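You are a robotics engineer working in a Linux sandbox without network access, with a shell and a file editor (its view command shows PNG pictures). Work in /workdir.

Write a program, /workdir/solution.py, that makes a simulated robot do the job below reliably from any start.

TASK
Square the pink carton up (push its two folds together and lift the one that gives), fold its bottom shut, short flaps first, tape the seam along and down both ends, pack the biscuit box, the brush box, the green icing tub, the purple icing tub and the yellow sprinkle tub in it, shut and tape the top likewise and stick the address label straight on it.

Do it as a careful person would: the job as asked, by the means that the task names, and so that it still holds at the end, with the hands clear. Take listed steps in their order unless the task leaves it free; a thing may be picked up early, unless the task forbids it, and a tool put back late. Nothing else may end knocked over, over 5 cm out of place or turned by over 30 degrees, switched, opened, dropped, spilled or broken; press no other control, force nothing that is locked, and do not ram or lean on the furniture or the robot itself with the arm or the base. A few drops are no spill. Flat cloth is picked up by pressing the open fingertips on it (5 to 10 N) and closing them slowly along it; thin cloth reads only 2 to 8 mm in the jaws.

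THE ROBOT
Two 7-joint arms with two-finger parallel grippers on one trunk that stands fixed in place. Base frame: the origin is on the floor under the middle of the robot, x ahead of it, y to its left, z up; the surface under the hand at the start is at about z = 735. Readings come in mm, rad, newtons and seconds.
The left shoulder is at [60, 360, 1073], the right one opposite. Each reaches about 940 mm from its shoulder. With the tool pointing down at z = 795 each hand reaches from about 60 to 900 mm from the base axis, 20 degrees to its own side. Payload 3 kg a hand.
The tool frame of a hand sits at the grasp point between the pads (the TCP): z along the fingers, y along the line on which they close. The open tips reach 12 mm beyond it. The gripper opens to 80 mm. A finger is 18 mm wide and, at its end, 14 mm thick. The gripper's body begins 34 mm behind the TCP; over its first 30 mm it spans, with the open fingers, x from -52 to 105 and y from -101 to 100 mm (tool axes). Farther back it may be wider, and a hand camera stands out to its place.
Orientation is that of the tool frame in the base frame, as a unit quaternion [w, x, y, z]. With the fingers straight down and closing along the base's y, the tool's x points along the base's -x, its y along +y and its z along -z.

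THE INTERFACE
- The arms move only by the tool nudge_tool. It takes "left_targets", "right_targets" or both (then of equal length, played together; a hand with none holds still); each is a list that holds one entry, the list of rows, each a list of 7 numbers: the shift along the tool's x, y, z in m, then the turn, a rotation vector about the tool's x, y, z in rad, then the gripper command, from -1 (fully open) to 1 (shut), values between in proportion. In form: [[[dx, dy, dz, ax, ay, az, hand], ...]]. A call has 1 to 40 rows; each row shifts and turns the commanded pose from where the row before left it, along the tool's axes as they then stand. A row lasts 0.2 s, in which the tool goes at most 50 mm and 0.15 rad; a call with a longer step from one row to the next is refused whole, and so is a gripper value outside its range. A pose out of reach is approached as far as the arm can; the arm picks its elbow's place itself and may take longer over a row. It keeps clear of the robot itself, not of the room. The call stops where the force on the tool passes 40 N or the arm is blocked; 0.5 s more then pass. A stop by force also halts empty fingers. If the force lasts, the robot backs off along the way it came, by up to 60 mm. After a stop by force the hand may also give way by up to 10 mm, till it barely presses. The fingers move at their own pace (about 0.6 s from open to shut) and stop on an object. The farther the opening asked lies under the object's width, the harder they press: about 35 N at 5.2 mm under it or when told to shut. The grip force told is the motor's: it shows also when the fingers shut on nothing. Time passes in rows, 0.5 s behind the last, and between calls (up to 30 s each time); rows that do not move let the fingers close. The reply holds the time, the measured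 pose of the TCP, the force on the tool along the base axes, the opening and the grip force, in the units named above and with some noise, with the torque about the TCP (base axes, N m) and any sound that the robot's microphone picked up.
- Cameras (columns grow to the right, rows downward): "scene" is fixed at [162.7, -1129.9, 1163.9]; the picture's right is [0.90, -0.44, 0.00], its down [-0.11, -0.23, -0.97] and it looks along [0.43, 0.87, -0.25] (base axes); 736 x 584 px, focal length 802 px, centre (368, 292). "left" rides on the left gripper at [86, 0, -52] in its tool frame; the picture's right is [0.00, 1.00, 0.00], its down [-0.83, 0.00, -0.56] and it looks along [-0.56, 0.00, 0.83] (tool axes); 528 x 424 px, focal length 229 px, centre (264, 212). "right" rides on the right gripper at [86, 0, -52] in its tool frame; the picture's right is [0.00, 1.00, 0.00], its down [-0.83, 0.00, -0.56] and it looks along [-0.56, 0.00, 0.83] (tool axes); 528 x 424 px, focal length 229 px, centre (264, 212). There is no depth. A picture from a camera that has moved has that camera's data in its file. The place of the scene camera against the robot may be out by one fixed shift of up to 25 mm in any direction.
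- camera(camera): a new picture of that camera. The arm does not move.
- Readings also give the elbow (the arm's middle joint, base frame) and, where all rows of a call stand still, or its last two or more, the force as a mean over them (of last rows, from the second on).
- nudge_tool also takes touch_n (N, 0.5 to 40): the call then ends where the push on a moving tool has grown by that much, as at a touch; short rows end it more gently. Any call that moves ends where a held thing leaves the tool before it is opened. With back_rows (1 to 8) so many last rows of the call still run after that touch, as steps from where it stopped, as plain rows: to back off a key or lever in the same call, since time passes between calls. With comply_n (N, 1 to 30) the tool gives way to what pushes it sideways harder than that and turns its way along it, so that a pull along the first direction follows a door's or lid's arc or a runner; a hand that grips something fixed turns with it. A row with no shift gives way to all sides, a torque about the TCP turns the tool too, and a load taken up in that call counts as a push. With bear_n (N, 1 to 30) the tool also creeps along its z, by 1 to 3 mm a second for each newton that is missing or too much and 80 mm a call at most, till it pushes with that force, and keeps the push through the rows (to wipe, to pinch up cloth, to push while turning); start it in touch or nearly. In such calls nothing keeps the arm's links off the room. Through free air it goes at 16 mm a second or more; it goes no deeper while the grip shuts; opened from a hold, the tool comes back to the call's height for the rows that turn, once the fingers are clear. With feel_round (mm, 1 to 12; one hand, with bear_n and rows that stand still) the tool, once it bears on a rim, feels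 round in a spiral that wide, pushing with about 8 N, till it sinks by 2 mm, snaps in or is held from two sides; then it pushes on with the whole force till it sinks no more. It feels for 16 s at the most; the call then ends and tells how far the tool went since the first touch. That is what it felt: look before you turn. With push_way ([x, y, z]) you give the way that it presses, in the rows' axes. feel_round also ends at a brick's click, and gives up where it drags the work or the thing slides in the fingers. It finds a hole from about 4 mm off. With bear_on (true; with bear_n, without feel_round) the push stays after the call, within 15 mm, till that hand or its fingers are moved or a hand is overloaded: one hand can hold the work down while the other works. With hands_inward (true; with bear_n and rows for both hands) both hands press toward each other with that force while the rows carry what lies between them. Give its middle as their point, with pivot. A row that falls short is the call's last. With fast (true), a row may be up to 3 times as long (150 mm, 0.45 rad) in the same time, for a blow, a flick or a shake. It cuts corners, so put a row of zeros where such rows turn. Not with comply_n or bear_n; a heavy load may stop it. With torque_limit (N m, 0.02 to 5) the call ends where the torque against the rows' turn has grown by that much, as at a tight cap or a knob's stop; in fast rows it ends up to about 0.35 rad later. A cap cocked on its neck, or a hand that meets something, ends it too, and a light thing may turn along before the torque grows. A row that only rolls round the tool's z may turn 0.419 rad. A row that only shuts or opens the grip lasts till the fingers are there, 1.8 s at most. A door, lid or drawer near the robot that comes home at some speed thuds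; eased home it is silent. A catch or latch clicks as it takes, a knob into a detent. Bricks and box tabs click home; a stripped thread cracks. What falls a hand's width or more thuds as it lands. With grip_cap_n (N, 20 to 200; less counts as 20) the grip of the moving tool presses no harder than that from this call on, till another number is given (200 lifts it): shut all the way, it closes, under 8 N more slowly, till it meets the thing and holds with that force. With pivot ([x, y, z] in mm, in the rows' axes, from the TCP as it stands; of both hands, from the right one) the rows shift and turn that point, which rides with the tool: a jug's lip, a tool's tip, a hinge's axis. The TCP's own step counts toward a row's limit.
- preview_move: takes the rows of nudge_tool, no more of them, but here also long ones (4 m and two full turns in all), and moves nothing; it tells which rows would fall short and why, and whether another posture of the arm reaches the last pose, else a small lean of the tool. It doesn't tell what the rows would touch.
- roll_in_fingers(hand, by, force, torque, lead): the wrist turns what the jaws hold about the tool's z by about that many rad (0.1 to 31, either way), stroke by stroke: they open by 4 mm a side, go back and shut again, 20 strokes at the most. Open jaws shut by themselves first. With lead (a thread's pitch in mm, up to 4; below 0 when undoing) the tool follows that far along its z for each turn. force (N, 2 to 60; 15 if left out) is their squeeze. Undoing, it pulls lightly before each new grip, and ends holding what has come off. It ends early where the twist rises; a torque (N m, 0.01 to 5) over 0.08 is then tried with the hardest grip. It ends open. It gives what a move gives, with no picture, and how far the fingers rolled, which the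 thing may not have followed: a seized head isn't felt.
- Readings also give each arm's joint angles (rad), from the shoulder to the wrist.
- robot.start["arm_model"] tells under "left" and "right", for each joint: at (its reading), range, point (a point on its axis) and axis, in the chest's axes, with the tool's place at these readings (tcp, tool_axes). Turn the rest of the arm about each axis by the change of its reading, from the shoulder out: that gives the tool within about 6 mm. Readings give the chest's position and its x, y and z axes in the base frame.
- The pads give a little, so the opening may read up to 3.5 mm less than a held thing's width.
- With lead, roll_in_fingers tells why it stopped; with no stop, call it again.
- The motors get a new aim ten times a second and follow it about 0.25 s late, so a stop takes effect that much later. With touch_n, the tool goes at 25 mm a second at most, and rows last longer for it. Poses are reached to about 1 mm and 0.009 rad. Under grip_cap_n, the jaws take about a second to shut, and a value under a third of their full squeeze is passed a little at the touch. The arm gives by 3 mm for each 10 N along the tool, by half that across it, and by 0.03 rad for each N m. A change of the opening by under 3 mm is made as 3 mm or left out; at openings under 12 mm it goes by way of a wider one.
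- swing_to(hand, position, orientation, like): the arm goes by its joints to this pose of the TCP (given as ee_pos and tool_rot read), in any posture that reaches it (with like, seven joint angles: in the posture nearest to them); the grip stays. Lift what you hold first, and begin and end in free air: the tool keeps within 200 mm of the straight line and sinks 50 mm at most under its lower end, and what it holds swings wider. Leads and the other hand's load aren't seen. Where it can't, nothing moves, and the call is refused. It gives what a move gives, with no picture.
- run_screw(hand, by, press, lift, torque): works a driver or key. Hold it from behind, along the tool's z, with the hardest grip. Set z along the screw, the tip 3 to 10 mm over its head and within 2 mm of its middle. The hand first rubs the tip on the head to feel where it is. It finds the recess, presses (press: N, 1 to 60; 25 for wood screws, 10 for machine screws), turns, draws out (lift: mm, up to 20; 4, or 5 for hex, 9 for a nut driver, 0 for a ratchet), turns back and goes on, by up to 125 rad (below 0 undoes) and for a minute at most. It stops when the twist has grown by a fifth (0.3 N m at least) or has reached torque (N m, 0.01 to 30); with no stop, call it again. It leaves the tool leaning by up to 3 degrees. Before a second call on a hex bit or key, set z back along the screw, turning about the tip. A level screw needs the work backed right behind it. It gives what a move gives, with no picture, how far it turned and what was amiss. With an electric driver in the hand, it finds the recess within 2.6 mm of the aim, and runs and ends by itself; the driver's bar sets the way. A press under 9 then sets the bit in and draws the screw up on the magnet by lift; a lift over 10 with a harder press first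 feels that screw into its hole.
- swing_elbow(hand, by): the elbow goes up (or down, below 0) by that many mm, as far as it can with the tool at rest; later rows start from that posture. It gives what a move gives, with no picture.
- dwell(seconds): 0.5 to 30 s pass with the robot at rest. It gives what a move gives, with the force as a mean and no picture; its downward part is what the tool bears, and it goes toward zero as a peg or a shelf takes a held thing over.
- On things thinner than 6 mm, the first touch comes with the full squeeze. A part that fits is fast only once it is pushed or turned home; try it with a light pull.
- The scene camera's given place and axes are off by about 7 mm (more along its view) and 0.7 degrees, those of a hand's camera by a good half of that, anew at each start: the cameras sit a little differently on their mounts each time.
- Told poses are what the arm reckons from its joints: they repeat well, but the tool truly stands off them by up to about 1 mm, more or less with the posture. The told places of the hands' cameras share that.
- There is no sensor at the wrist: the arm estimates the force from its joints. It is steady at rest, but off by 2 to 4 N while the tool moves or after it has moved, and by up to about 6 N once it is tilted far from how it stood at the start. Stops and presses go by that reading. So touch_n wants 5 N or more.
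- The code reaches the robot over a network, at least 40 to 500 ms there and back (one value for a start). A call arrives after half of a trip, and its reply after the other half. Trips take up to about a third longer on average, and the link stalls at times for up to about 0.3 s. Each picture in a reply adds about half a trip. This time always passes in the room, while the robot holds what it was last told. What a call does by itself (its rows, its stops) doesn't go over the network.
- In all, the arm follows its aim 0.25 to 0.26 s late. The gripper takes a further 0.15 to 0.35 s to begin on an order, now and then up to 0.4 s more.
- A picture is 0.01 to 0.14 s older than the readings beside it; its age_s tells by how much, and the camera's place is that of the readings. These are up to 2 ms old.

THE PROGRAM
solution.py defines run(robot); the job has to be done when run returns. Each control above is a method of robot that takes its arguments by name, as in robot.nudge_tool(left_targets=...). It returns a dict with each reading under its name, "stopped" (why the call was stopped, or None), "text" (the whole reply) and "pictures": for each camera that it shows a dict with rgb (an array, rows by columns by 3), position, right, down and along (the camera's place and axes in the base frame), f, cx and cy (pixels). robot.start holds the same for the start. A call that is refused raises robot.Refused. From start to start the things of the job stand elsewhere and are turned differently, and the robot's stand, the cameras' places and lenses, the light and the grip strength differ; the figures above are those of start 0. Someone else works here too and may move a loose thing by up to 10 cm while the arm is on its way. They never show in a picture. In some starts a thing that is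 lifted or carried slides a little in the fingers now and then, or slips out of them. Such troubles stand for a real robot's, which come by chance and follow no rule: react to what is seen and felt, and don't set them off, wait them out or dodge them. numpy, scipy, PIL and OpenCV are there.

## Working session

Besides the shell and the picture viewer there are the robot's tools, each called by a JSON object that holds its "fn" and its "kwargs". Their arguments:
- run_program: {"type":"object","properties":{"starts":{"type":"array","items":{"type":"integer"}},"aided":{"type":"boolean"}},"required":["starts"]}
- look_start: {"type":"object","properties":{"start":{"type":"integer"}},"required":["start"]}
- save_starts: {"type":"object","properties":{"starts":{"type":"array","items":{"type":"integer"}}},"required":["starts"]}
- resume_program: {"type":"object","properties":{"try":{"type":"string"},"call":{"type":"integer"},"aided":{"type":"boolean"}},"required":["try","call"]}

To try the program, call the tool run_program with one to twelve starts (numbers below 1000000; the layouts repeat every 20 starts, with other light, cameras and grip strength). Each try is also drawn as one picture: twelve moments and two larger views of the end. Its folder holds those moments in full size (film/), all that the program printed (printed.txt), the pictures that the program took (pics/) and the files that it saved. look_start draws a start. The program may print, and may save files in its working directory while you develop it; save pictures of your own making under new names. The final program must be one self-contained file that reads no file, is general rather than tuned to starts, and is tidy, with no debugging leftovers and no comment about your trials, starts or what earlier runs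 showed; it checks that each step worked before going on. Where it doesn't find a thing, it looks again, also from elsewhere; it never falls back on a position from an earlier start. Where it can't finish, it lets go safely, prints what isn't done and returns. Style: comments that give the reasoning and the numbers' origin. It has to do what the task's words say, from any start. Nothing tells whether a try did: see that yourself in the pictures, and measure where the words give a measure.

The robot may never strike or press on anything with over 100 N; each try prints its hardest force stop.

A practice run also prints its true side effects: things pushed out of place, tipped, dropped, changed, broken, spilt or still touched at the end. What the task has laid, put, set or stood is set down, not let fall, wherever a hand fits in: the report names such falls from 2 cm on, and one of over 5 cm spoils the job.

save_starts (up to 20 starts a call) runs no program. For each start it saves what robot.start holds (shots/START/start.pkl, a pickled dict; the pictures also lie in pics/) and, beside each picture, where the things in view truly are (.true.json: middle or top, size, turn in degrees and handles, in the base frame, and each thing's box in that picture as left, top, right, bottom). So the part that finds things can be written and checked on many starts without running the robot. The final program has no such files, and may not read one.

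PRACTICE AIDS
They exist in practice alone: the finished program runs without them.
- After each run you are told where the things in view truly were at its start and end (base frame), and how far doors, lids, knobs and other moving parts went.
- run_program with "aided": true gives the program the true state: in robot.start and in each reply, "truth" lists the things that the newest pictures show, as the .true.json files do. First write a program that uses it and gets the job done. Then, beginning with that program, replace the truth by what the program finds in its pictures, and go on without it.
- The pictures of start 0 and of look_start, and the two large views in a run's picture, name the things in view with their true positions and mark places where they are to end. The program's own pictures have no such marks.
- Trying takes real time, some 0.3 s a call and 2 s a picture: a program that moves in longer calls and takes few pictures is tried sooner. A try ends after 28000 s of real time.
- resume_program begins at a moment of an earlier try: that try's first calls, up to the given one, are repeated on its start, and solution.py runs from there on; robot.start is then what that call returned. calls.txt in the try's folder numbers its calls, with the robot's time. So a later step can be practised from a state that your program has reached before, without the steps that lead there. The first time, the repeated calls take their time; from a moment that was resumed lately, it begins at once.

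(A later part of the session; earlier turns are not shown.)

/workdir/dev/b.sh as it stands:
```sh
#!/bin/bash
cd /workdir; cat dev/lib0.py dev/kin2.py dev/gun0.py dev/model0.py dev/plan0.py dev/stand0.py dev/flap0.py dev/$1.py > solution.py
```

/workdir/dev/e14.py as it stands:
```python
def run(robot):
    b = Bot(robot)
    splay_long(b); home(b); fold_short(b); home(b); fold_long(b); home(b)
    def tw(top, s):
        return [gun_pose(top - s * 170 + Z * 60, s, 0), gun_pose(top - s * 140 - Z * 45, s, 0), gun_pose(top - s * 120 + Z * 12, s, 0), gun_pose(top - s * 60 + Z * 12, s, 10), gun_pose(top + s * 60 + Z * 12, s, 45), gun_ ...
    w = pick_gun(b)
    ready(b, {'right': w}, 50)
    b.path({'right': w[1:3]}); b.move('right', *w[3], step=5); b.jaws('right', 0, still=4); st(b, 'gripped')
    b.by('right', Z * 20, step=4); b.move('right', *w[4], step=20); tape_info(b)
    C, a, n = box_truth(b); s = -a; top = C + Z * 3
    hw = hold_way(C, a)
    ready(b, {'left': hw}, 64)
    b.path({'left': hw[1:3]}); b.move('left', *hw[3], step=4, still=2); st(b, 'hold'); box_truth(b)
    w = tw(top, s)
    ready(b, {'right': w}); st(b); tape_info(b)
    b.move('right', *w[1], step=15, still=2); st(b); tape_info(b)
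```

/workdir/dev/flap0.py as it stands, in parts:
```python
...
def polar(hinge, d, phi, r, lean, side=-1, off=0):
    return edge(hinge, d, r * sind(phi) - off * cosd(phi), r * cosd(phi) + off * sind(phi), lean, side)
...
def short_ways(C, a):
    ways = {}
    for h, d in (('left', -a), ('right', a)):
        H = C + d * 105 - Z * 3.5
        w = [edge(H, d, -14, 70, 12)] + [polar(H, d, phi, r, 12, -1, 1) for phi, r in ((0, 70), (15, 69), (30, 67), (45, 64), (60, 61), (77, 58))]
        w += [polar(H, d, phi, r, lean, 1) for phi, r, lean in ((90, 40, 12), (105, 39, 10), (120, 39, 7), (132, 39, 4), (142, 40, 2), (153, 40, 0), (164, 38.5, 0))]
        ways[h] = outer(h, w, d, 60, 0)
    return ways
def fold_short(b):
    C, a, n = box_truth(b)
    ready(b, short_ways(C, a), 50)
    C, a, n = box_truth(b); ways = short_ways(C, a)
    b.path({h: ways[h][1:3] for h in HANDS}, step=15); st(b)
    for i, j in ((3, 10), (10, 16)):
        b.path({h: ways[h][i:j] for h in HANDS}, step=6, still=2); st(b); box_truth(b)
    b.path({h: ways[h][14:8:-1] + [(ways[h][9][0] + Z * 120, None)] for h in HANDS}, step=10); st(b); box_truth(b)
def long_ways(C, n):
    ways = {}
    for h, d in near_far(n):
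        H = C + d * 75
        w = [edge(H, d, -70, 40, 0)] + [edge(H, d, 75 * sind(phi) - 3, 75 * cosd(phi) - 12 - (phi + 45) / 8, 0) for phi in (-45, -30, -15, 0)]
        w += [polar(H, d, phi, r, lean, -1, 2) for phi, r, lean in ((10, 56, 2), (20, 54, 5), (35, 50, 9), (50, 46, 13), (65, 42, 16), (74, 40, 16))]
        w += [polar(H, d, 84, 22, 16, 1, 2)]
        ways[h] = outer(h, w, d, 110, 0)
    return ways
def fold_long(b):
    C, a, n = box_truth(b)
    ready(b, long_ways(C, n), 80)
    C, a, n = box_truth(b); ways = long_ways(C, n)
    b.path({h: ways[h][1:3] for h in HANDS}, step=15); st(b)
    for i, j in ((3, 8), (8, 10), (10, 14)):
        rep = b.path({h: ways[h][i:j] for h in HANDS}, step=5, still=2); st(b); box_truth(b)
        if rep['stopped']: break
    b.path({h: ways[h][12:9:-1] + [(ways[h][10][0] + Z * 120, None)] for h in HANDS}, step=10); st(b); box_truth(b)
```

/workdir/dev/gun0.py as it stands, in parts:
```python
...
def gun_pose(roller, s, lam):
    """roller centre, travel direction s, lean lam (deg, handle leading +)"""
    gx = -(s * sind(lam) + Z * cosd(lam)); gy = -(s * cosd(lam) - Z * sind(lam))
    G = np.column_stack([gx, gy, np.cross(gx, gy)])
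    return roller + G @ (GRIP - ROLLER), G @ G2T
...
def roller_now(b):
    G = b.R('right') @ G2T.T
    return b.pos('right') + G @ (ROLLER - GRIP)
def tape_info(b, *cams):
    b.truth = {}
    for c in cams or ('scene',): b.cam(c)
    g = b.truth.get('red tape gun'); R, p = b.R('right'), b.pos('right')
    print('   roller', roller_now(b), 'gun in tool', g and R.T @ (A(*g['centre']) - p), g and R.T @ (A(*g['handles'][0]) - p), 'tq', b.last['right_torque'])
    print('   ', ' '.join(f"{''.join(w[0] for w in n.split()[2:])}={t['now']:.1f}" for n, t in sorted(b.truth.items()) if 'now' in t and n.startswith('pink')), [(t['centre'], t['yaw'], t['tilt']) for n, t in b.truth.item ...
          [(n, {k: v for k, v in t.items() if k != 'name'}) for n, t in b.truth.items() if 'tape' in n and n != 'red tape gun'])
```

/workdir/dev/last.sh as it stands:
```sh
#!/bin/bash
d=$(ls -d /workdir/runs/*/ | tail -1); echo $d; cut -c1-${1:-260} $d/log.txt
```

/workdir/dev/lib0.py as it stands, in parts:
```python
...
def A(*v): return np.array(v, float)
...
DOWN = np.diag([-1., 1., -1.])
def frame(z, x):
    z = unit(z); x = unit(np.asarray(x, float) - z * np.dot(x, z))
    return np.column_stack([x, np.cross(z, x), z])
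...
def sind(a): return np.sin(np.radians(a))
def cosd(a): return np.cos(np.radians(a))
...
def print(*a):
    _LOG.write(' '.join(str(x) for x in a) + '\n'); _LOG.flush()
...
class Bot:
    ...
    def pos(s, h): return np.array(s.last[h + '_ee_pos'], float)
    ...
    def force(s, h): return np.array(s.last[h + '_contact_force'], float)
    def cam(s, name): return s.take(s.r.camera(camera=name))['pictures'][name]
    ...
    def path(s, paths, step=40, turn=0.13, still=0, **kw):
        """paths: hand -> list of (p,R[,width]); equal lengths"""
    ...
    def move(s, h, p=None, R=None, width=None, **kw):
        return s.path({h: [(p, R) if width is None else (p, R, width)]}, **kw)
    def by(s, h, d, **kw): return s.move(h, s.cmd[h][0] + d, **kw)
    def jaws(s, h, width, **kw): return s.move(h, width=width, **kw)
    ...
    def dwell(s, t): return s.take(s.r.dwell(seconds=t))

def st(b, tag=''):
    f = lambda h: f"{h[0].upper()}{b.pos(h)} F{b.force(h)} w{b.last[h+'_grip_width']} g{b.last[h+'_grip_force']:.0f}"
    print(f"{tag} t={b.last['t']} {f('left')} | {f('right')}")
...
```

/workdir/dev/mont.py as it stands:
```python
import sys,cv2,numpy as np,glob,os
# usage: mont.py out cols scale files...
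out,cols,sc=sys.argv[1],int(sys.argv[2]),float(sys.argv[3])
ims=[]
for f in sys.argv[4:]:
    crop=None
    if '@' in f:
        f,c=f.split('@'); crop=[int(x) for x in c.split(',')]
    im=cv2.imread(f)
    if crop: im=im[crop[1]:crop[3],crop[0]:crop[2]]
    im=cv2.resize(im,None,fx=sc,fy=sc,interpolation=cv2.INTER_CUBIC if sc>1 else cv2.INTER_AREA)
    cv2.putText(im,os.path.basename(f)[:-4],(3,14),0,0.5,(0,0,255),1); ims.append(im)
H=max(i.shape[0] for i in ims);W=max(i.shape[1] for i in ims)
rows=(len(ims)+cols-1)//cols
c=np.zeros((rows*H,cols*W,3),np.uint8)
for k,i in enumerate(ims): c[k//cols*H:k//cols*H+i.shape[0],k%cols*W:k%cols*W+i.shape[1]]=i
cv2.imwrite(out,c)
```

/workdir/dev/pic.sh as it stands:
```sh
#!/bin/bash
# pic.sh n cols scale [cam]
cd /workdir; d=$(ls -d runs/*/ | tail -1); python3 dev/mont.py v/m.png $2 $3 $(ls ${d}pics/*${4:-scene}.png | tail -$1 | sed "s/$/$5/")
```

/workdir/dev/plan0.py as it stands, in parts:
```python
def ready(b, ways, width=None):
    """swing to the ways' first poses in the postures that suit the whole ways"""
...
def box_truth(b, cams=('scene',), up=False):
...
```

```bash
cd /workdir; dev/last.sh | grep -v ^ready; tail -1 $(ls -d runs/*/ | tail -1)calls.txt; dev/pic.sh 2 2 0.9
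```

```text
/workdir/runs/027_start4/
box [454.1 -10.2 911.5] -105.0 90 bbf=0.0 bw=89.5 fbf=0.0 lbf=0.0 lw=90.5 rbf=-0.0 rtf=-0.0 rw=90.5
box [454.1 -10.2 911.5] -105.0 90 bbf=0.0 btf=0.5 bw=89.5 fbf=0.0 ftf=0.1 lbf=0.0 lw=90.5 rbf=-0.0 rw=90.5
 t=73.7 L[329.8  22.6 927.7] F[-1.3  2.5  4.7] w0.0 g18 | R[579.6 -43.8 927.6] F[3.2 0.5 5.2] w0.0 g19
box [452.7 -10.4 911.5] -105.0 90 bbf=-45.7 bw=90.5 fbf=-45.4 lbf=0.0 lw=89.5 rbf=-0.0 rw=89.5
box [452.7 -10.4 911.5] -105.0 90 bbf=-45.7 bw=90.5 fbf=-45.4 lbf=0.0 ltf=0.0 lw=89.5 rbf=-0.0 rw=89.5
 t=93.2 L[486.3 115.2 987.4] F[-0.8 -0.4 -1.5] w50.1 g0 | R[ 418.4 -136.4  987.6] F[ 0.9  0.6 -0.2] w50.1 g0
 t=98.5 L[467.6  45.2 923.5] F[-2.  -1.7  4.1] w50.1 g0 | R[437.4 -67.  923.7] F[1.7 0.5 4.4] w50.1 g0
box [452.8 -11.3 911.5] -104.0 90 bbf=-45.7 bw=91.4 fbf=-45.4 lbf=90.9 ltf=0.0 lw=88.6 rbf=90.4 rw=88.6
 t=102.2 L[473.8  68.8 886.8] F[-3.9 -6.4  8.3] w50.1 g0 | R[431.2 -90.2 886.9] F[ 4.4  5.6 10. ] w50.1 g0
box [451.7 -11.7 911.5] -104.0 90 bw=91.7 fbf=-66.8 lbf=157.2 ltf=0.0 lw=88.3 rbf=157.4 rtf=-0.0 rw=88.3
 t=107.1 L[ 467.6   46.4 1042.2] F[-0.5 -0.9 -1.3] w50.1 g0 | R[ 437.4  -67.2 1041.3] F[ 0.1 -0.7 -1.2] w50.1 g0
box [451.5 -11.2 911.5] -104.0 90 bbf=-45.7 bw=92.1 fbf=-45.4 lbf=84.5 ltf=0.0 lw=87.9 rbf=84.7 rw=87.9
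box [451.5 -11.2 911.5] -104.0 90 bbf=-45.7 bw=92.1 fbf=-45.4 lbf=84.5 lw=87.9 rbf=84.7 rw=87.9
box [451.5 -11.2 911.5] -104.0 90 bbf=-45.7 btf=0.5 bw=92.1 fbf=-45.4 lbf=84.5 lw=87.9 rbf=84.7 rw=87.9
 t=123.7 L[301.3  26.1 964.3] F[-0.5  0.7 -0.8] w80.1 g0 | R[600.4 -47.7 963.5] F[ 1.7 -0.5  0.5] w80.1 g0
 t=128.4 L[376.6   6.8 979. ] F[-2.7  0.5 -0.2] w80.1 g0 | R[525.1 -29.5 978.1] F[ 2.8 -2.2  1. ] w80.1 g0
box [449.6 -10.8 911.5] -104.0 90 bbf=11.6 btf=0.3 bw=91.8 fbf=12.2 ftf=0.4 lbf=84.9 lw=88.2 rbf=84.7 rw=88.2
 t=130.7 L[393.3   2.4 964.5] F[-3.   1.3  2.4] w80.1 g0 | R[507.9 -25.6 964.1] F[ 2.1 -3.   3.5] w79.8 g0
box [449.2 -10.8 911.5] -104.0 90 bbf=36.0 btf=0.3 bw=90.2 fbf=37.1 ftf=0.6 lbf=85.7 lw=89.8 rbf=85.6 rw=89.8
 t=133.8 L[405.   -0.5 934.4] F[ 1.3  1.7 12. ] w80.1 g0 | R[496.4 -21.8 933.2] F[-1.9 -2.8 11. ] w80.1 g0
box [450.2 -10.6 911.5] -104.0 90 bbf=78.1 btf=0.6 bw=90.1 fbf=76.1 lbf=88.9 lw=89.9 rbf=88.9 rw=89.9
 t=137.9 L[ 400.3    1.5 1071.1] F[-1.3  0.2 -1.9] w80.1 g0 | R[ 501.5  -23.7 1070.7] F[ 1.8 -0.8 -0.3] w80.1 g0
box [450.9 -10.6 911.5] -104.0 90 bbf=33.9 btf=0.7 bw=90.9 fbf=32.3 lbf=86.2 lw=89.1 rbf=86.3 rw=89.1
gripped t=154.0 L[ 480.1  279.9 1120. ] F[ 0.  -0.5 -1. ] w80.1 g0 | R[ 493.4 -376.6  764.6] F[ 0.1 -2.2  1.7] w21.8 g24
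   roller [ 689.4 -374.8 1013.5] gun in tool [-47.7  18.1  20.7] [ 37.4   0.2 -16.5] tq [-0.15, 0.5, 0.11]
    bbf=33.9 fbf=32.3 lbf=86.2 lw=89.1 rbf=86.3 rtf=-0.0 rw=89.1 [([377.0, 9.0, 861.0], -104.0, 90)] []
box [450.9 -10.6 911.5] -104.0 90 bbf=33.9 fbf=32.3 lbf=86.2 lw=89.1 rbf=86.3 rtf=-0.0 rw=89.1
hold t=169.0 L[470.6  58.8 931.2] F[ 0.1  3.5 18.4] w65.0 g3 | R[ 493.  -374.9 1013.7] F[-0.4 -0.7 -4.1] w22.1 g24
box [418.4  -3.7 911.5] -102.0 90 bbf=50.0 btf=0.0 bw=91.4 fbf=86.8 lbf=89.6 ltf=0.0 lw=88.6 rbf=89.4
 t=172.7 L[470.4  58.8 930.9] F[ 0.4  1.6 16.4] w65.0 g3 | R[ 402.4 -205.1 1167.9] F[-0.3 -2.4 -4.1] w21.8 g24
   roller [ 410.2 -176.1  974.2] gun in tool [-48.4  17.2  21.3] [ 37.7   0.  -16.3] tq [0.32, 0.03, 0.43]
    bbf=50.5 btf=-0.2 bw=91.3 fbf=87.1 lbf=89.6 ltf=0.0 lw=88.7 rbf=89.4 [([344.0, 15.0, 861.0], -102.0, 90)] []
 t=175.6 L[470.5  58.8 930.8] F[ 0.4  0.9 16.6] w65.0 g3 | R[ 409.5 -175.5 1062.9] F[ 1.2 -2.  -3.7] w21.8 g24
   roller [ 415.3 -146.   869.2] gun in tool [-48.3  16.8  21.5] [ 37.9  -0.6 -16. ] tq [0.17, 0.14, 0.5]
    bbf=50.5 btf=-0.2 bw=91.3 fbf=87.1 lbf=89.6 ltf=0.0 lw=88.7 rbf=89.4 [([344.0, 15.0, 861.0], -102.0, 90)] []
83 175.8 s camera
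```

View /workdir/v/m.png

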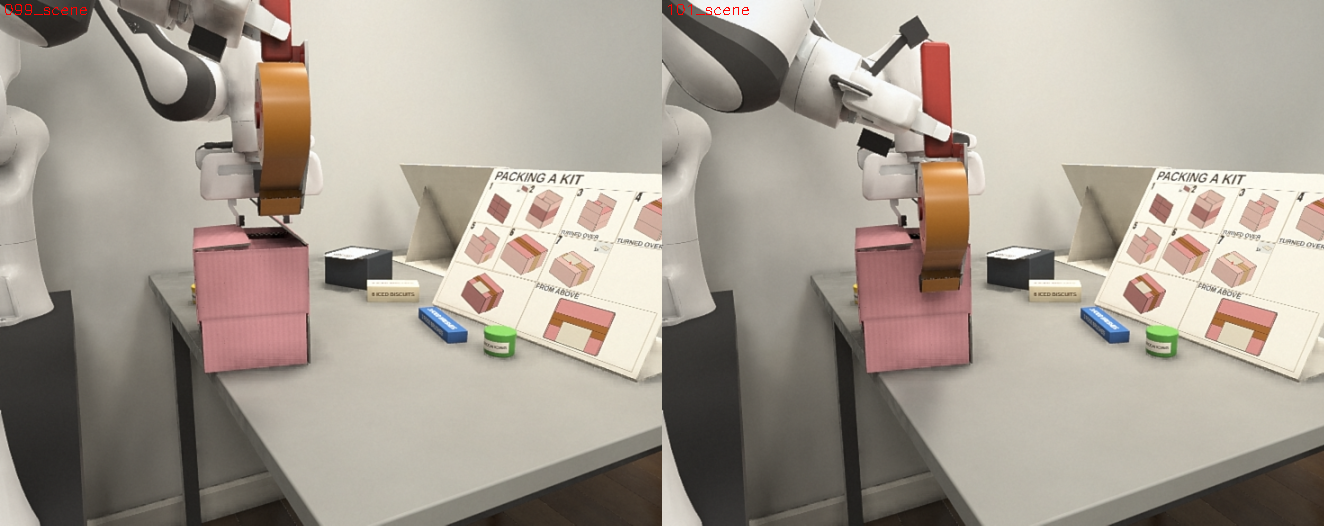

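```bash
cd /workdir; python3 - <<'EOF'
s=open('dev/flap0.py').read()
s=s.replace("(153, 40, 0), (164, 38.5, 0))","(151, 40, 0), (159, 39.5, 0))")
s=s.replace("    b.path({h: ways[h][14:8:-1]","    b.dwell(8)\n    b.path({h: ways[h][14:8:-1]")
s=s.replace("polar(H, d, 84, 22, 16, 1, 2)","polar(H, d, 92, 25, 18, 1, 2)")
s=s.replace("    b.path({h: ways[h][12:9:-1]","    b.dwell(8)\n    b.path({h: ways[h][12:9:-1]")
open('dev/flap0.py','w').write(s)
s=open('dev/e14.py').read()
s=s.replace("{'left': hw}, 64","{'left': hw}, 80")
open('dev/e14.py','w').write(s)
EOF
dev/b.sh e14
```

```text
(no output)
```

{"fn": "resume_program", "kwargs": {"try": "runs/020_start4", "call": 24, "aided": true}}

```text
start 4: the program ran to its end; ended at 193 s after 61 calls; force stops 0; side effects: parcel back bottom is still touched; parcel front bottom is still touched; parcel gun is still touched; picture: runs/028_start4/film.png
truly, at the start (base frame, mm): pink carton middle [505.0, 48.0, 737.0], turned -88.0 degrees; biscuit box middle [765.0, 119.0, 752.0], turned -30.0 degrees; pink carton inside top [460.0, 46.0, 813.0], turned -88.0 degrees; brush box middle [735.0, -85.0, 745.0], turned -105.0 degrees; green icing tub middle [747.0, -213.0, 753.0], turned -69.0 degrees; purple icing tub middle [537.0, 416.0, 753.0], turned -84.0 degrees; yellow sprinkle tub middle [409.0, 281.0, 753.0], turned -60.0 degrees; address label middle [744.0, 262.0, 810.0], turned -62.0 degrees; pink carton back top flap middle [600.0, -98.0, 746.0], turned to 0.0 degrees (shut 90.0, open 0.0); pink carton right top flap middle [597.0, -128.0, 739.0], turned to -0.0 degrees (shut 90.0, open 0.0); pink carton back wall middle [511.0, -102.0, 746.0], turned to 178.0 degrees (shut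 90.0, open 0.0); pink carton right wall middle [513.0, -132.0, 739.0], turned to 2.0 degrees (shut 90.0, open 0.0); pink carton back bottom flap middle [423.0, -106.0, 746.0], turned to 0.0 degrees (shut 90.0, open 0.0); pink carton right bottom flap middle [428.0, -136.0, 739.0], turned to -0.0 degrees (shut 90.0, open 0.0); pink carton front top flap middle [594.0, 52.0, 737.0], turned to 0.0 degrees (shut 90.0, open 0.0); red tape gun middle [541.0, -348.0, 764.0], turned 9.0 degrees
truly, at the end (base frame, mm): pink carton middle [377.0, 11.0, 861.0], turned -104.0 degrees; biscuit box middle [765.0, 119.0, 752.0], turned -30.0 degrees; pink carton inside top [451.0, -8.0, 906.0], turned -104.0 degrees; brush box middle [735.0, -85.0, 745.0], turned -105.0 degrees; green icing tub middle [747.0, -213.0, 753.0], turned -69.0 degrees; purple icing tub middle [537.0, 416.0, 753.0], turned -84.0 degrees; yellow sprinkle tub middle [409.0, 281.0, 753.0], turned -60.0 degrees; address label middle [744.0, 262.0, 810.0], turned -62.0 degrees; pink carton left bottom flap middle [466.0, 56.0, 907.0], turned to 92.0 degrees (shut 90.0, open 0.0); pink carton left wall middle [477.0, 92.0, 861.0], turned to 87.4 degrees (shut 90.0, open 0.0); pink carton front bottom flap middle [414.0, 1.0, 913.0], turned to 88.2 degrees (shut 90.0, open 0.0); red tape gun middle [406.0, -193.0, 1010.0], turned -27.0 degrees; pink carton back bottom flap middle [487.0, -24.0, 914.0], turned to 87.8 degrees (shut 90.0, open 0.0); pink carton back wall middle [524.0, -33.0, 861.0], turned to 92.6 degrees (shut 90.0, open 0.0); pink carton right bottom flap middle [435.0, -78.0, 907.0], turned to 91.9 degrees (shut 90.0, open 0.0); pink carton left top flap middle [477.0, 92.0, 776.0], turned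 to 0.0 degrees (shut 90.0, open 0.0)
truly, parts that move: pink carton back top flap turns from 90 (shut) to 0 (open) degrees: 0 at the start, 0 to 1.1 on the way, 0.5 at the end; pink carton right top flap turns from 90 (shut) to 0 (open) degrees: -0 at the start, -0 to -0 on the way, -0 at the end; pink carton back wall turns from 90 (shut) to 0 (open) degrees: 178 at the start, 89.5 to 178 on the way, 92.6 at the end; pink carton right wall turns from 90 (shut) to 0 (open) degrees: 2 at the start, 2 to 90.5 on the way, 87.4 at the end; pink carton back bottom flap turns from 90 (shut) to 0 (open) degrees: 0 at the start, -90.3 to 87.8 on the way, 87.8 at the end; pink carton right bottom flap turns from 90 (shut) to 0 (open) degrees: -0 at the start, -0 to 152.3 on the way, 91.9 at the end; pink carton front top flap turns from 90 (shut) to 0 (open) degrees: 0 at the start, -0.6 to 0.6 on the way, 0.4 at the end; pink carton left bottom flap turns from 90 (shut) to 0 (open) degrees: 0 at the start, 0 to 152.4 on the way, 92 at the end
```

```bash
cd /workdir; dev/last.sh | grep -v ^ready | tail -n +9; tail -1 $(ls -d runs/*/ | tail -1)calls.txt; dev/pic.sh 1 1 0.9
```

```text
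box [450.8 -11.2 911.5] -104.0 90 bbf=-45.7 bw=91.3 fbf=-45.4 lbf=90.1 lw=88.7 rbf=91.0 rtf=-0.0 rw=88.7
 t=102.0 L[472.8  64.6 887.1] F[-3.2 -8.4  9.1] w50.1 g0 | R[432.2 -86.7 887.2] F[4.6 4.7 7.3] w50.1 g0
box [450.7 -11.4 911.5] -104.0 90 bbf=-66.1 bw=91.5 lbf=152.2 ltf=0.0 lw=88.5 rbf=152.0 rtf=-0.0 rw=88.5
 t=115.6 L[ 467.6   46.6 1042. ] F[-0.7 -0.5 -0.9] w50.1 g0 | R[ 437.4  -67.5 1041.7] F[ 1.2  0.7 -0.7] w50.1 g0
box [450.6 -11.  911.5] -104.0 90 bbf=-45.7 bw=92.0 fbf=-45.4 lbf=92.1 ltf=0.0 lw=88.0 rbf=92.0 rw=88.0
box [450.6 -11.  911.5] -104.0 90 bbf=-45.7 bw=92.0 fbf=-45.4 lbf=92.1 lw=88.0 rbf=92.0 rw=88.0
box [450.6 -11.  911.5] -104.0 90 bbf=-45.7 btf=0.3 bw=92.0 fbf=-45.4 lbf=92.1 lw=88.0 rbf=92.0 rw=88.0
 t=132.8 L[300.9  26.1 962.8] F[-0.2  0.5  0.5] w80.1 g0 | R[598.7 -48.  962.9] F[ 0.2 -0.9  0. ] w80.1 g0
 t=137.4 L[375.9   7.6 978.4] F[-3.  -1.5  1.2] w80.1 g0 | R[524.5 -30.  979.1] F[ 2.3 -2.6  1.1] w80.1 g0
box [451.3 -10.8 911.5] -104.0 90 bbf=14.0 bw=92.6 fbf=9.6 ftf=0.1 lbf=92.1 lw=87.4 rbf=92.0 rw=87.4
 t=139.7 L[392.3   2.9 964. ] F[-3.2  1.   2.4] w80.1 g0 | R[507.4 -26.1 964.8] F[ 4.  -2.1  3.7] w79.8 g0
box [452.3 -11.8 911.5] -104.0 90 bbf=38.0 bw=92.6 fbf=34.4 ftf=0.1 lbf=92.1 lw=87.4 rbf=92.0 rw=87.4
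 t=143.0 L[405.4  -0.9 930.4] F[-3.7  1.1 10.8] w80.1 g0 | R[494.9 -22.8 931. ] F[ 5.3 -3.7  9.2] w80.1 g0
box [452.3 -11.8 911.5] -104.0 90 bbf=84.7 bw=92.6 fbf=85.6 ftf=0.0 lbf=92.1 lw=87.4 rbf=92.0 rw=87.4
 t=155.8 L[ 398.7    1.8 1070.8] F[-1.   0.5 -0.6] w80.1 g0 | R[ 501.3  -24.3 1071.5] F[ 1.8 -2.3  0.4] w80.1 g0
box [450.3 -10.8 911.5] -104.0 90 bbf=48.6 bw=92.6 fbf=49.6 ftf=0.4 lbf=92.0 lw=87.4 rbf=91.9 rw=87.4
gripped t=171.5 L[ 479.6  280.  1120.1] F[ 1.4  2.4 -0.7] w80.1 g0 | R[ 492.4 -375.8  763.9] F[-1.4 -1.   2.3] w22.1 g24
   roller [ 688.3 -376.  1012.9] gun in tool [-48.7  17.9  21.1] [ 37.4   0.  -16.2] tq [-0.09, 0.4, 0.07]
    bbf=48.6 fbf=49.6 lbf=92.0 lw=87.4 rbf=91.9 rtf=-0.0 rw=87.4 [([377.0, 11.0, 861.0], -104.0, 90)] []
box [450.3 -10.8 911.5] -104.0 90 bbf=48.6 fbf=49.6 lbf=92.0 lw=87.4 rbf=91.9 rtf=-0.0 rw=87.4
hold t=186.2 L[468.   58.4 928.3] F[ 0.1  1.4 12.4] w78.7 g0 | R[ 492.2 -375.6 1013.5] F[ 0.2 -2.1 -3.2] w22.1 g23
box [450.3 -10.8 911.5] -104.0 90 bbf=86.9 bw=92.6 fbf=87.3 lbf=92.0 ltf=0.0 lw=87.4 rbf=91.9
 t=189.9 L[467.6  58.5 927.8] F[-0.4  1.6 11.3] w79.0 g0 | R[ 401.1 -205.1 1168.3] F[ 0.5  0.2 -2.7] w21.8 g24
   roller [ 408.4 -175.4  974.7] gun in tool [-48.6  17.3  21.8] [ 36.1   0.1 -16.5] tq [0.24, 0.2, 0.19]
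    bbf=87.7 bw=92.6 fbf=88.1 lbf=92.0 ltf=0.0 lw=87.4 rbf=91.9 [([377.0, 11.0, 861.0], -104.0, 90)] []
 t=192.8 L[467.5  58.5 927.5] F[-1.   1.  11.4] w79.0 g0 | R[ 409.9 -175.6 1062.9] F[ 0.3 -0.5 -3.3] w21.8 g24
   roller [ 416.7 -146.9  869.1] gun in tool [-49.5  17.7  21.5] [ 36.5  -0.2 -16.7] tq [0.25, 0.16, 0.33]
    bbf=87.8 bw=92.6 fbf=88.2 lbf=92.0 ltf=0.0 lw=87.4 rbf=91.9 [([377.0, 11.0, 861.0], -104.0, 90)] []
85 193.0 s camera
```

View /workdir/v/m.png

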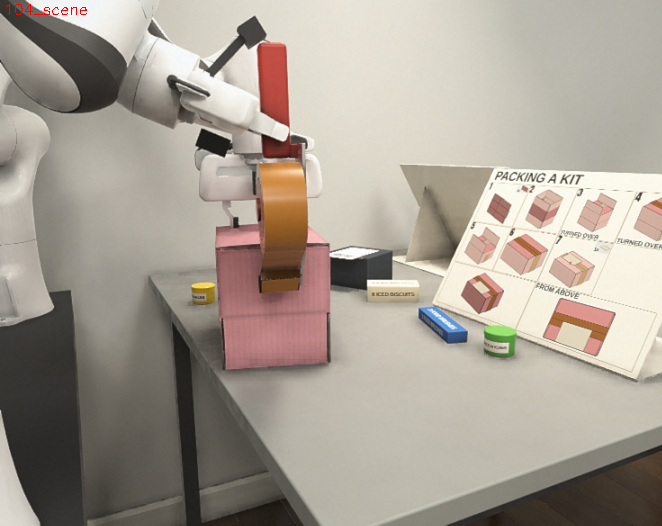

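```bash
cd /workdir; cat > dev/e15.py <<'EOF'
def run(robot):
    b = Bot(robot)
    C, a, n = box_truth(b); s = -a; top = C + Z * 3
    G = lambda al, up, lam: gun_pose(top + s * al + Z * up, s, lam)
    st(b); tape_info(b)
    b.move('right', *G(-135, -45, 0), step=5)
    for al in (-124, -120, -117, -114):
        b.move('right', *G(al, -45, 0), step=2, still=3); st(b, al); tape_info(b)
    for up in (-30, -15, 0):
        b.move('right', *G(-114, up, 0), step=3, still=3); st(b, up); tape_info(b)
    for ang in (30, 60, 90):
        b.move('right', *G(-108 - 7 * cosd(ang), 9 * sind(ang), 0), step=2, still=3); st(b, ang); tape_info(b)
    for al in (-90, -60, -30):
        b.move('right', *G(al, 9, 0), step=4, still=3); st(b, al); tape_info(b)
EOF
dev/b.sh e15
```

```text
(no output)
```

{"fn": "resume_program", "kwargs": {"try": "runs/028_start4", "call": 85, "aided": true}}

```text
start 4: the program ran to its end; ended at 222 s after 29 calls; force stops 0; side effects: parcel back bottom is still touched; parcel front bottom is still touched; parcel gun is still touched; picture: runs/029_start4/film.png
truly, at the start (base frame, mm): pink carton middle [505.0, 48.0, 737.0], turned -88.0 degrees; biscuit box middle [765.0, 119.0, 752.0], turned -30.0 degrees; pink carton inside top [460.0, 46.0, 813.0], turned -88.0 degrees; brush box middle [735.0, -85.0, 745.0], turned -105.0 degrees; green icing tub middle [747.0, -213.0, 753.0], turned -69.0 degrees; purple icing tub middle [537.0, 416.0, 753.0], turned -84.0 degrees; yellow sprinkle tub middle [409.0, 281.0, 753.0], turned -60.0 degrees; address label middle [744.0, 262.0, 810.0], turned -62.0 degrees; pink carton back top flap middle [600.0, -98.0, 746.0], turned to 0.0 degrees (shut 90.0, open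 0.0); pink carton right top flap middle [597.0, -128.0, 739.0], turned to -0.0 degrees (shut 90.0, open 0.0); pink carton back wall middle [511.0, -102.0, 746.0], turned to 178.0 degrees (shut 90.0, open 0.0); pink carton right wall middle [513.0, -132.0, 739.0], turned to 2.0 degrees (shut 90.0, open 0.0); pink carton back bottom flap middle [423.0, -106.0, 746.0], turned to 0.0 degrees (shut 90.0, open 0.0); pink carton right bottom flap middle [428.0, -136.0, 739.0], turned to -0.0 degrees (shut 90.0, open 0.0); pink carton front top flap middle [594.0, 52.0, 737.0], turned to 0.0 degrees (shut 90.0, open 0.0); red tape gun middle [541.0, -348.0, 764.0], turned 9.0 degrees
truly, at the end (base frame, mm): pink carton middle [380.0, 17.0, 861.0], turned -104.0 degrees; biscuit box middle [765.0, 119.0, 752.0], turned -30.0 degrees; pink carton inside top [455.0, -2.0, 906.0], turned -104.0 degrees; brush box middle [735.0, -85.0, 745.0], turned -105.0 degrees; green icing tub middle [747.0, -213.0, 753.0], turned -69.0 degrees; purple icing tub middle [537.0, 416.0, 753.0], turned -84.0 degrees; yellow sprinkle tub middle [409.0, 281.0, 753.0], turned -60.0 degrees; address label middle [744.0, 262.0, 810.0], turned -62.0 degrees; pink carton left bottom flap middle [470.0, 64.0, 908.0], turned to 89.6 degrees (shut 90.0, open 0.0); pink carton front bottom flap middle [417.0, 8.0, 914.0], turned to 87.3 degrees (shut 90.0, open 0.0); pink carton back bottom flap middle [492.0, -13.0, 914.0], turned to 87.4 degrees (shut 90.0, open 0.0); pink carton left wall middle [480.0, 101.0, 861.0], turned to 89.0 degrees (shut 90.0, open 0.0); red tape gun middle [420.0, -147.0, 1065.0], turned -96.0 degrees; pink carton back wall middle [529.0, -23.0, 861.0], turned to 91.0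 degrees (shut 90.0, open 0.0); pink carton right bottom flap middle [438.0, -71.0, 899.0], turned to 104.4 degrees (shut 90.0, open 0.0); pink carton left top flap middle [480.0, 101.0, 776.0], turned to 0.0 degrees (shut 90.0, open 0.0)
truly, parts that move: pink carton back top flap turns from 90 (shut) to 0 (open) degrees: 0 at the start, 0 to 1.4 on the way, 1.4 at the end; pink carton right top flap turns from 90 (shut) to 0 (open) degrees: -0 at the start, -0 to -0 on the way, -0 at the end; pink carton back wall turns from 90 (shut) to 0 (open) degrees: 178 at the start, 89.5 to 178 on the way, 91 at the end; pink carton right wall turns from 90 (shut) to 0 (open) degrees: 2 at the start, 2 to 90.5 on the way, 88.9 at the end; pink carton back bottom flap turns from 90 (shut) to 0 (open) degrees: 0 at the start, -90.6 to 87.4 on the way, 87.4 at the end; pink carton right bottom flap turns from 90 (shut) to 0 (open) degrees: -0 at the start, -0 to 172 on the way, 104.4 at the end; pink carton front top flap turns from 90 (shut) to 0 (open) degrees: 0 at the start, -0.8 to 1.3 on the way, 0 at the end; pink carton left bottom flap turns from 90 (shut) to 0 (open) degrees: 0 at the start, 0 to 135 on the way, 89.6 at the end
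```

```bash
cd /workdir; dev/last.sh | grep -v ^ready ; tail -1 $(ls -d runs/*/ | tail -1)calls.txt; dev/pic.sh 12 6 0.9 scene @220,100,440,420
```

```text
/workdir/runs/029_start4/
box [453.9  -3.9 911.5] -104.0 90 bbf=87.1 bw=91.1 fbf=87.2 lbf=89.6 ltf=0.0 lw=88.9 rbf=104.4
 t=193.0 L[467.9  58.4 928.2] F[-0.1  0.7 11.2] w79.0 g0 | R[ 409.1 -176.  1062.7] F[ 1.7  0.6 -3.4] w21.8 g24
   roller [ 416.5 -146.8  869. ] gun in tool [-49.   17.3  22. ] [ 36.7   0.3 -16.7] tq [0.2, 0.21, 0.2]
    bbf=87.1 bw=91.1 fbf=87.2 lbf=89.6 ltf=0.0 lw=88.9 rbf=104.4 [([380.0, 16.0, 861.0], -104.0, 90)] []
-124 t=197.3 L[467.9  58.4 928.2] F[-0.1  0.9 11.2] w79.0 g0 | R[ 417.1 -154.  1063. ] F[-0.6 -0.5 -4.6] w21.8 g24
   roller [ 424.3 -124.7  869.3] gun in tool [-49.3  17.3  22.1] [ 36.4   0.2 -16.6] tq [0.12, -0.04, 0.33]
    bbf=87.1 bw=91.1 fbf=87.2 lbf=89.6 ltf=0.0 lw=88.9 rbf=104.4 [([380.0, 16.0, 861.0], -104.0, 90)] []
-120 t=199.2 L[467.9  58.4 928.2] F[ 0.   1.1 11.1] w79.0 g0 | R[ 417.9 -150.  1062.7] F[-0.4 -1.6 -3. ] w22.1 g24
   roller [ 424.5 -123.2  868.6] gun in tool [-49.1  17.5  22.5] [ 36.7  -0.2 -16.8] tq [-0.26, 0.17, 0.18]
    bbf=87.1 bw=91.1 fbf=87.2 lbf=89.6 ltf=0.0 lw=88.9 rbf=104.4 [([380.0, 17.0, 861.0], -104.0, 90)] []
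-117 t=201.1 L[467.9  58.5 928.2] F[-0.3  0.9 11.2] w79.2 g0 | R[ 418.4 -147.9 1063.2] F[-0.9 -2.4 -3.6] w22.1 g24
   roller [ 424.8 -122.2  869. ] gun in tool [-48.9  17.4  21.8] [ 36.3  -1.  -16.3] tq [-0.49, 0.15, 0.12]
    bbf=87.1 bw=91.1 fbf=87.2 lbf=89.6 ltf=0.0 lw=88.9 rbf=104.4 [([380.0, 17.0, 861.0], -104.0, 90)] []
   >> heard: rip
-114 t=203.0 L[467.9  58.5 928.2] F[-0.1  1.1 11.3] w79.2 g0 | R[ 419.3 -145.3 1062.9] F[-0.2 -1.6 -3.2] w22.1 g24
   roller [ 425.2 -120.2  868.6] gun in tool [-48.5  17.8  22.1] [ 36.7  -0.3 -16.3] tq [-0.72, 0.23, 0.02]
    bbf=87.1 bw=91.1 fbf=87.2 lbf=89.6 ltf=0.0 lw=88.9 rbf=104.4 [([380.0, 17.0, 861.0], -104.0, 90)] []
-30 t=205.5 L[467.9  58.5 928.2] F[-0.2  1.2 11.1] w79.2 g0 | R[ 419.1 -145.2 1077.6] F[ 1.  -5.7 -3.4] w22.1 g24
   roller [ 424.7 -119.5  883.3] gun in tool [-48.1  18.   22.3] [ 36.   -1.3 -16.1] tq [-0.41, 0.47, 0.28]
    bbf=87.1 bw=91.1 fbf=87.2 lbf=89.6 ltf=0.0 lw=88.9 rbf=104.4 [([380.0, 17.0, 861.0], -104.0, 90)] []
   >> heard: rip
-15 t=208.0 L[467.9  58.6 928.2] F[-0.1  1.2 11.3] w79.2 g0 | R[ 419.2 -144.2 1093.2] F[-0.8 -4.7 -4.3] w22.1 g24
   roller [ 425.1 -119.1  898.9] gun in tool [-48.8  17.8  22.3] [ 36.4  -1.2 -16.3] tq [-0.52, 0.26, 0.3]
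    bbf=87.1 bw=91.1 fbf=87.2 lbf=89.6 ltf=0.0 lw=88.9 rbf=104.4 [([380.0, 17.0, 861.0], -104.0, 90)] []
0 t=210.5 L[467.9  58.6 928.2] F[ 0.   1.1 11.3] w79.2 g0 | R[ 419.3 -144.5 1108.7] F[-0.5 -5.3 -3.4] w22.1 g24
   roller [ 425.9 -118.4  914.5] gun in tool [-48.2  18.9  22.1] [ 35.9  -0.7 -16. ] tq [-0.3, 0.29, 0.42]
    bbf=87.1 bw=91.1 fbf=87.2 lbf=89.6 ltf=0.0 lw=88.9 rbf=104.4 [([380.0, 17.0, 861.0], -104.0, 90)] []
30 t=212.7 L[467.9  58.5 928.2] F[ 0.   1.1 11.1] w79.2 g0 | R[ 419.  -143.9 1113.8] F[-1.1 -1.2 -2.7] w22.1 g24
   roller [ 425.5 -115.6  919.9] gun in tool [-49.   18.   22.4] [ 35.6  -0.4 -16.5] tq [-0.08, 0.16, 0.3]
    bbf=87.1 bw=91.1 fbf=87.2 lbf=89.6 ltf=0.0 lw=88.9 rbf=104.4 [([380.0, 17.0, 861.0], -104.0, 90)] []
60 t=214.8 L[467.9  58.6 928.2] F[ 0.   1.3 11.1] w79.2 g0 | R[ 420.4 -141.8 1116.6] F[-1.5 -4.1 -2.6] w22.1 g24
   roller [ 426.7 -115.2  922.5] gun in tool [-49.2  17.7  22. ] [ 36.   -0.1 -16. ] tq [-0.28, 0.31, 0.45]
    bbf=87.1 bw=91.1 fbf=87.3 lbf=89.6 ltf=0.0 lw=88.9 rbf=104.4 [([380.0, 17.0, 861.0], -104.0, 90)] []
   >> heard: rip
90 t=216.7 L[467.9  58.6 928.1] F[ 0.2  1.5 10.9] w79.2 g0 | R[ 420.8 -138.1 1118.7] F[ 0.3 -5.4 -2.2] w22.1 g24
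   roller [ 427.1 -113.3  924.4] gun in tool [-49.5  18.   21.9] [ 35.7  -0.9 -16.5] tq [-0.57, 0.4, 0.36]
    bbf=87.3 bw=91.1 fbf=87.3 lbf=89.6 ltf=0.0 lw=88.9 rbf=104.4 [([380.0, 17.0, 861.0], -104.0, 90)] []
-90 t=219.2 L[467.9  58.7 928.1] F[-0.1  1.6 10.9] w79.2 g0 | R[ 424.5 -124.1 1117.9] F[-0.3 -5.5 -2.5] w23.5 g24
   roller [430.8 -99.9 923.5] gun in tool [-48.8  21.9  21.9] [ 34.9  -4.1 -15.6] tq [-0.76, 0.24, 0.29]
    bbf=87.4 bw=91.0 fbf=87.3 lbf=89.6 ltf=0.0 lw=89.0 rbf=104.4 [([380.0, 17.0, 861.0], -104.0, 90)] []
   >> right hand out of reach, approached as far as the arm can: row 1 (row 1: the arm would meet the other arm; short by 4.0 mm and 0.0 rad)
-60 t=220.3 L[467.9  58.7 928.1] F[-0.3  1.7 11.1] w79.2 g0 | R[ 424.5 -124.1 1117.9] F[-0.3 -5.5 -2.5] w23.5 g24
   roller [430.8 -99.9 923.5] gun in tool [-48.8  21.9  21.9] [ 34.9  -4.1 -15.6] tq [-0.74, 0.25, 0.3]
    bbf=87.4 bw=91.0 fbf=87.3 lbf=89.6 ltf=0.0 lw=89.0 rbf=104.4 [([380.0, 17.0, 861.0], -104.0, 90)] []
   >> right hand out of reach, approached as far as the arm can: row 1 (row 1: the arm would meet the other arm; short by 4.0 mm and 0.0 rad)
-30 t=221.4 L[467.9  58.7 928.1] F[-0.3  1.7 11.1] w79.2 g0 | R[ 424.5 -124.1 1117.9] F[-0.2 -5.4 -2.6] w23.5 g24
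   roller [ 431.1 -100.   923.5] gun in tool [-48.9  21.9  21.8] [ 34.9  -4.1 -15.5] tq [-0.74, 0.25, 0.29]
    bbf=87.4 bw=91.0 fbf=87.3 lbf=89.6 ltf=0.0 lw=89.0 rbf=104.4 [([380.0, 17.0, 861.0], -104.0, 90)] []
114 221.6 s camera
```

View /workdir/v/m.png

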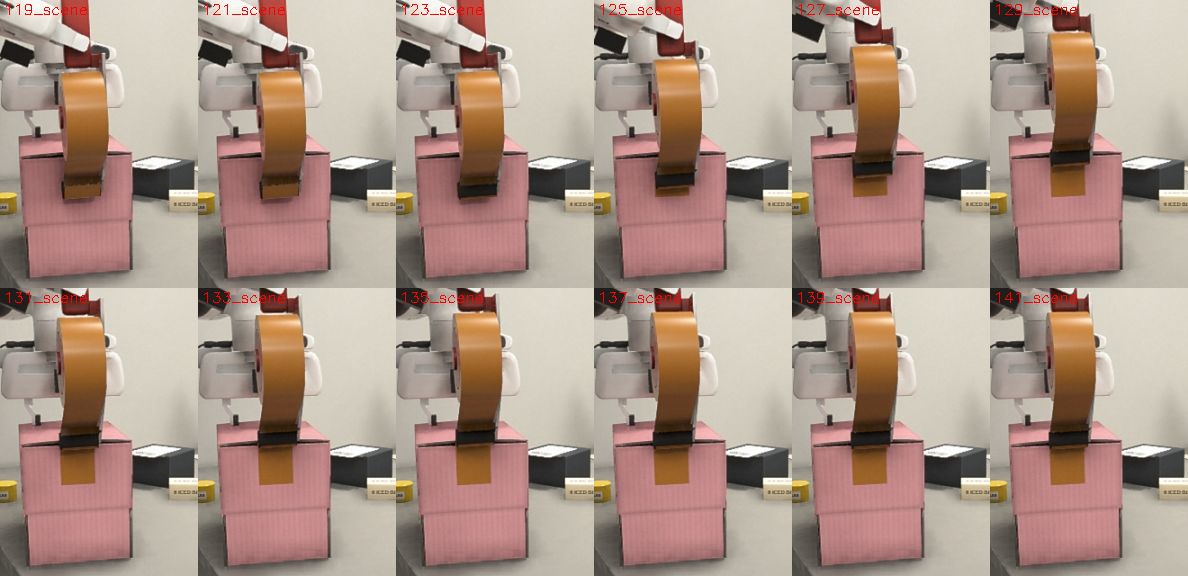

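```bash
cd /workdir; cat > dev/e15.py <<'EOF'
def brief(b, tag):
    b.truth = {}; b.cam('scene'); g = b.truth.get('red tape gun'); R, p = b.R('right'), b.pos('right')
    c = b.truth.get('pink carton')
    print(tag, 'roller', roller_now(b), 'F', b.force('right'), 'tq', b.last['right_torque'], 'w', b.last['right_grip_width'], 'h', g and R.T @ (A(*g['handles'][0]) - p),
          c and (c['centre'], c['yaw'], c['tilt']), [t['now'] for n, t in sorted(b.truth.items()) if n.endswith(('front bottom flap', 'back bottom flap'))])
def run(robot):
    b = Bot(robot)
    C, a, n = box_truth(b); s = -a; top = C + Z * 3
    G = lambda al, up, lam: gun_pose(top + s * al + Z * up, s, lam)
    def L(lean):
        R = frame(-Z * cosd(lean) - s * sind(lean), s); return top + s * 82 - Z * 3 - R @ A(9, 0, 12.4), R
    b.path({'left': [L(k) for k in (0, 15, 30, 45, 58)]}, turn=0.08); b.jaws('left', 56, still=3); st(b); box_truth(b)
    b.move('right', *G(-135, -45, 0), step=5)
    b.move('right', *G(-113, -45, 0), step=2, still=3); brief(b, 'touch')
    b.move('right', *G(-117, -5, 0), step=3, still=3); brief(b, 'up')
    b.path({'right': [G(-108 - 13 * cosd(k), 15 * sind(k), 0) for k in (15, 45, 70, 90)]}, step=2, still=3); brief(b, 'corner')
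    for al, up, lam in ((-90, 13, 0), (-70, 10, 0), (-40, 10, 0), (-10, 10, 0), (10, 10, 0)):
        b.move('right', *G(al, up, lam), step=4, still=3); brief(b, al)
    b.by('left', Z * 30 + s * 20, step=5); brief(b, 'let go')
    b.by('left', Z * 100 + s * 150 + X * 100, step=30); ready(b, {'left': [(A(600, 430, 1250), DOWN)]}); brief(b, 'away')
    for al, up, lam in ((30, 10, 10), (55, 10, 25), (80, 10, 40), (100, 10, 50)):
        b.move('right', *G(al, up, lam), step=4, turn=0.05, still=3); brief(b, al)
    for k in (30, 60, 90):
        b.move('right', *G(108 + 12 * sind(k), 10 * cosd(k), 50), step=2, still=3); brief(b, k)
    for up in (-15, -30, -45):
        b.move('right', *G(120, up, 50), step=3, still=3); brief(b, up)
    for lam in (40, 30, 20):
        b.move('right', *G(120, -45, lam), step=3, still=3); brief(b, lam)
EOF
dev/b.sh e15
```

```text
(no output)
```

{"fn": "resume_program", "kwargs": {"try": "runs/028_start4", "call": 85, "aided": true}}

```text
start 4: the program ran to its end; ended at 282 s after 52 calls; force stops 0; side effects: parcel gun is still touched; picture: runs/030_start4/film.png
truly, at the start (base frame, mm): pink carton middle [505.0, 48.0, 737.0], turned -88.0 degrees; biscuit box middle [765.0, 119.0, 752.0], turned -30.0 degrees; pink carton inside top [460.0, 46.0, 813.0], turned -88.0 degrees; brush box middle [735.0, -85.0, 745.0], turned -105.0 degrees; green icing tub middle [747.0, -213.0, 753.0], turned -69.0 degrees; purple icing tub middle [537.0, 416.0, 753.0], turned -84.0 degrees; yellow sprinkle tub middle [409.0, 281.0, 753.0], turned -60.0 degrees; address label middle [744.0, 262.0, 810.0], turned -62.0 degrees; pink carton back top flap middle [600.0, -98.0, 746.0], turned to 0.0 degrees (shut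 90.0, open 0.0); pink carton right top flap middle [597.0, -128.0, 739.0], turned to -0.0 degrees (shut 90.0, open 0.0); pink carton back wall middle [511.0, -102.0, 746.0], turned to 178.0 degrees (shut 90.0, open 0.0); pink carton right wall middle [513.0, -132.0, 739.0], turned to 2.0 degrees (shut 90.0, open 0.0); pink carton back bottom flap middle [423.0, -106.0, 746.0], turned to 0.0 degrees (shut 90.0, open 0.0); pink carton right bottom flap middle [428.0, -136.0, 739.0], turned to -0.0 degrees (shut 90.0, open 0.0); pink carton front top flap middle [594.0, 52.0, 737.0], turned to 0.0 degrees (shut 90.0, open 0.0); red tape gun middle [541.0, -348.0, 764.0], turned 9.0 degrees
truly, at the end (base frame, mm): pink carton middle [381.0, 17.0, 861.0], turned -103.0 degrees; biscuit box middle [765.0, 119.0, 752.0], turned -30.0 degrees; pink carton inside top [456.0, 0.0, 906.0], turned -103.0 degrees; brush box middle [735.0, -85.0, 745.0], turned -105.0 degrees; green icing tub middle [747.0, -213.0, 753.0], turned -69.0 degrees; yellow sprinkle tub middle [409.0, 281.0, 753.0], turned -60.0 degrees; address label middle [744.0, 262.0, 810.0], turned -62.0 degrees; red tape gun middle [477.0, 104.0, 1050.0], turned -114.0 degrees; pink carton left bottom flap middle [470.0, 65.0, 908.0], turned to 90.1 degrees (shut 90.0, open 0.0); pink carton left wall middle [480.0, 102.0, 861.0], turned to 88.3 degrees (shut 90.0, open 0.0); pink carton front bottom flap middle [419.0, 8.0, 912.0], turned to 90.4 degrees (shut 90.0, open 0.0); pink carton back bottom flap middle [493.0, -13.0, 912.0], turned to 90.2 degrees (shut 90.0, open 0.0); pink carton back wall middle [530.0, -22.0, 861.0], turned to 91.7 degrees (shut 90.0, open 0.0); pink carton right bottom flap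 middle [441.0, -71.0, 899.0], turned to 103.8 degrees (shut 90.0, open 0.0); pink carton left top flap middle [480.0, 102.0, 776.0], turned to 0.0 degrees (shut 90.0, open 0.0); pink carton right wall middle [432.0, -107.0, 861.0], turned to 88.3 degrees (shut 90.0, open 0.0)
truly, parts that move: pink carton back top flap turns from 90 (shut) to 0 (open) degrees: 0 at the start, 0 to 0 on the way, 0 at the end; pink carton right top flap turns from 90 (shut) to 0 (open) degrees: -0 at the start, -0 to -0 on the way, -0 at the end; pink carton back wall turns from 90 (shut) to 0 (open) degrees: 178 at the start, 91.1 to 178 on the way, 91.7 at the end; pink carton right wall turns from 90 (shut) to 0 (open) degrees: 2 at the start, 2 to 88.9 on the way, 88.3 at the end; pink carton back bottom flap turns from 90 (shut) to 0 (open) degrees: 0 at the start, 0 to 90.4 on the way, 90.2 at the end; pink carton right bottom flap turns from 90 (shut) to 0 (open) degrees: -0 at the start, -0 to 104.4 on the way, 103.8 at the end; pink carton front top flap turns from 90 (shut) to 0 (open) degrees: 0 at the start, 0 to 0.9 on the way, 0.9 at the end; pink carton left bottom flap turns from 90 (shut) to 0 (open) degrees: 89.6 at the start, 89.6 to 90.6 on the way, 90.1 at the end
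```

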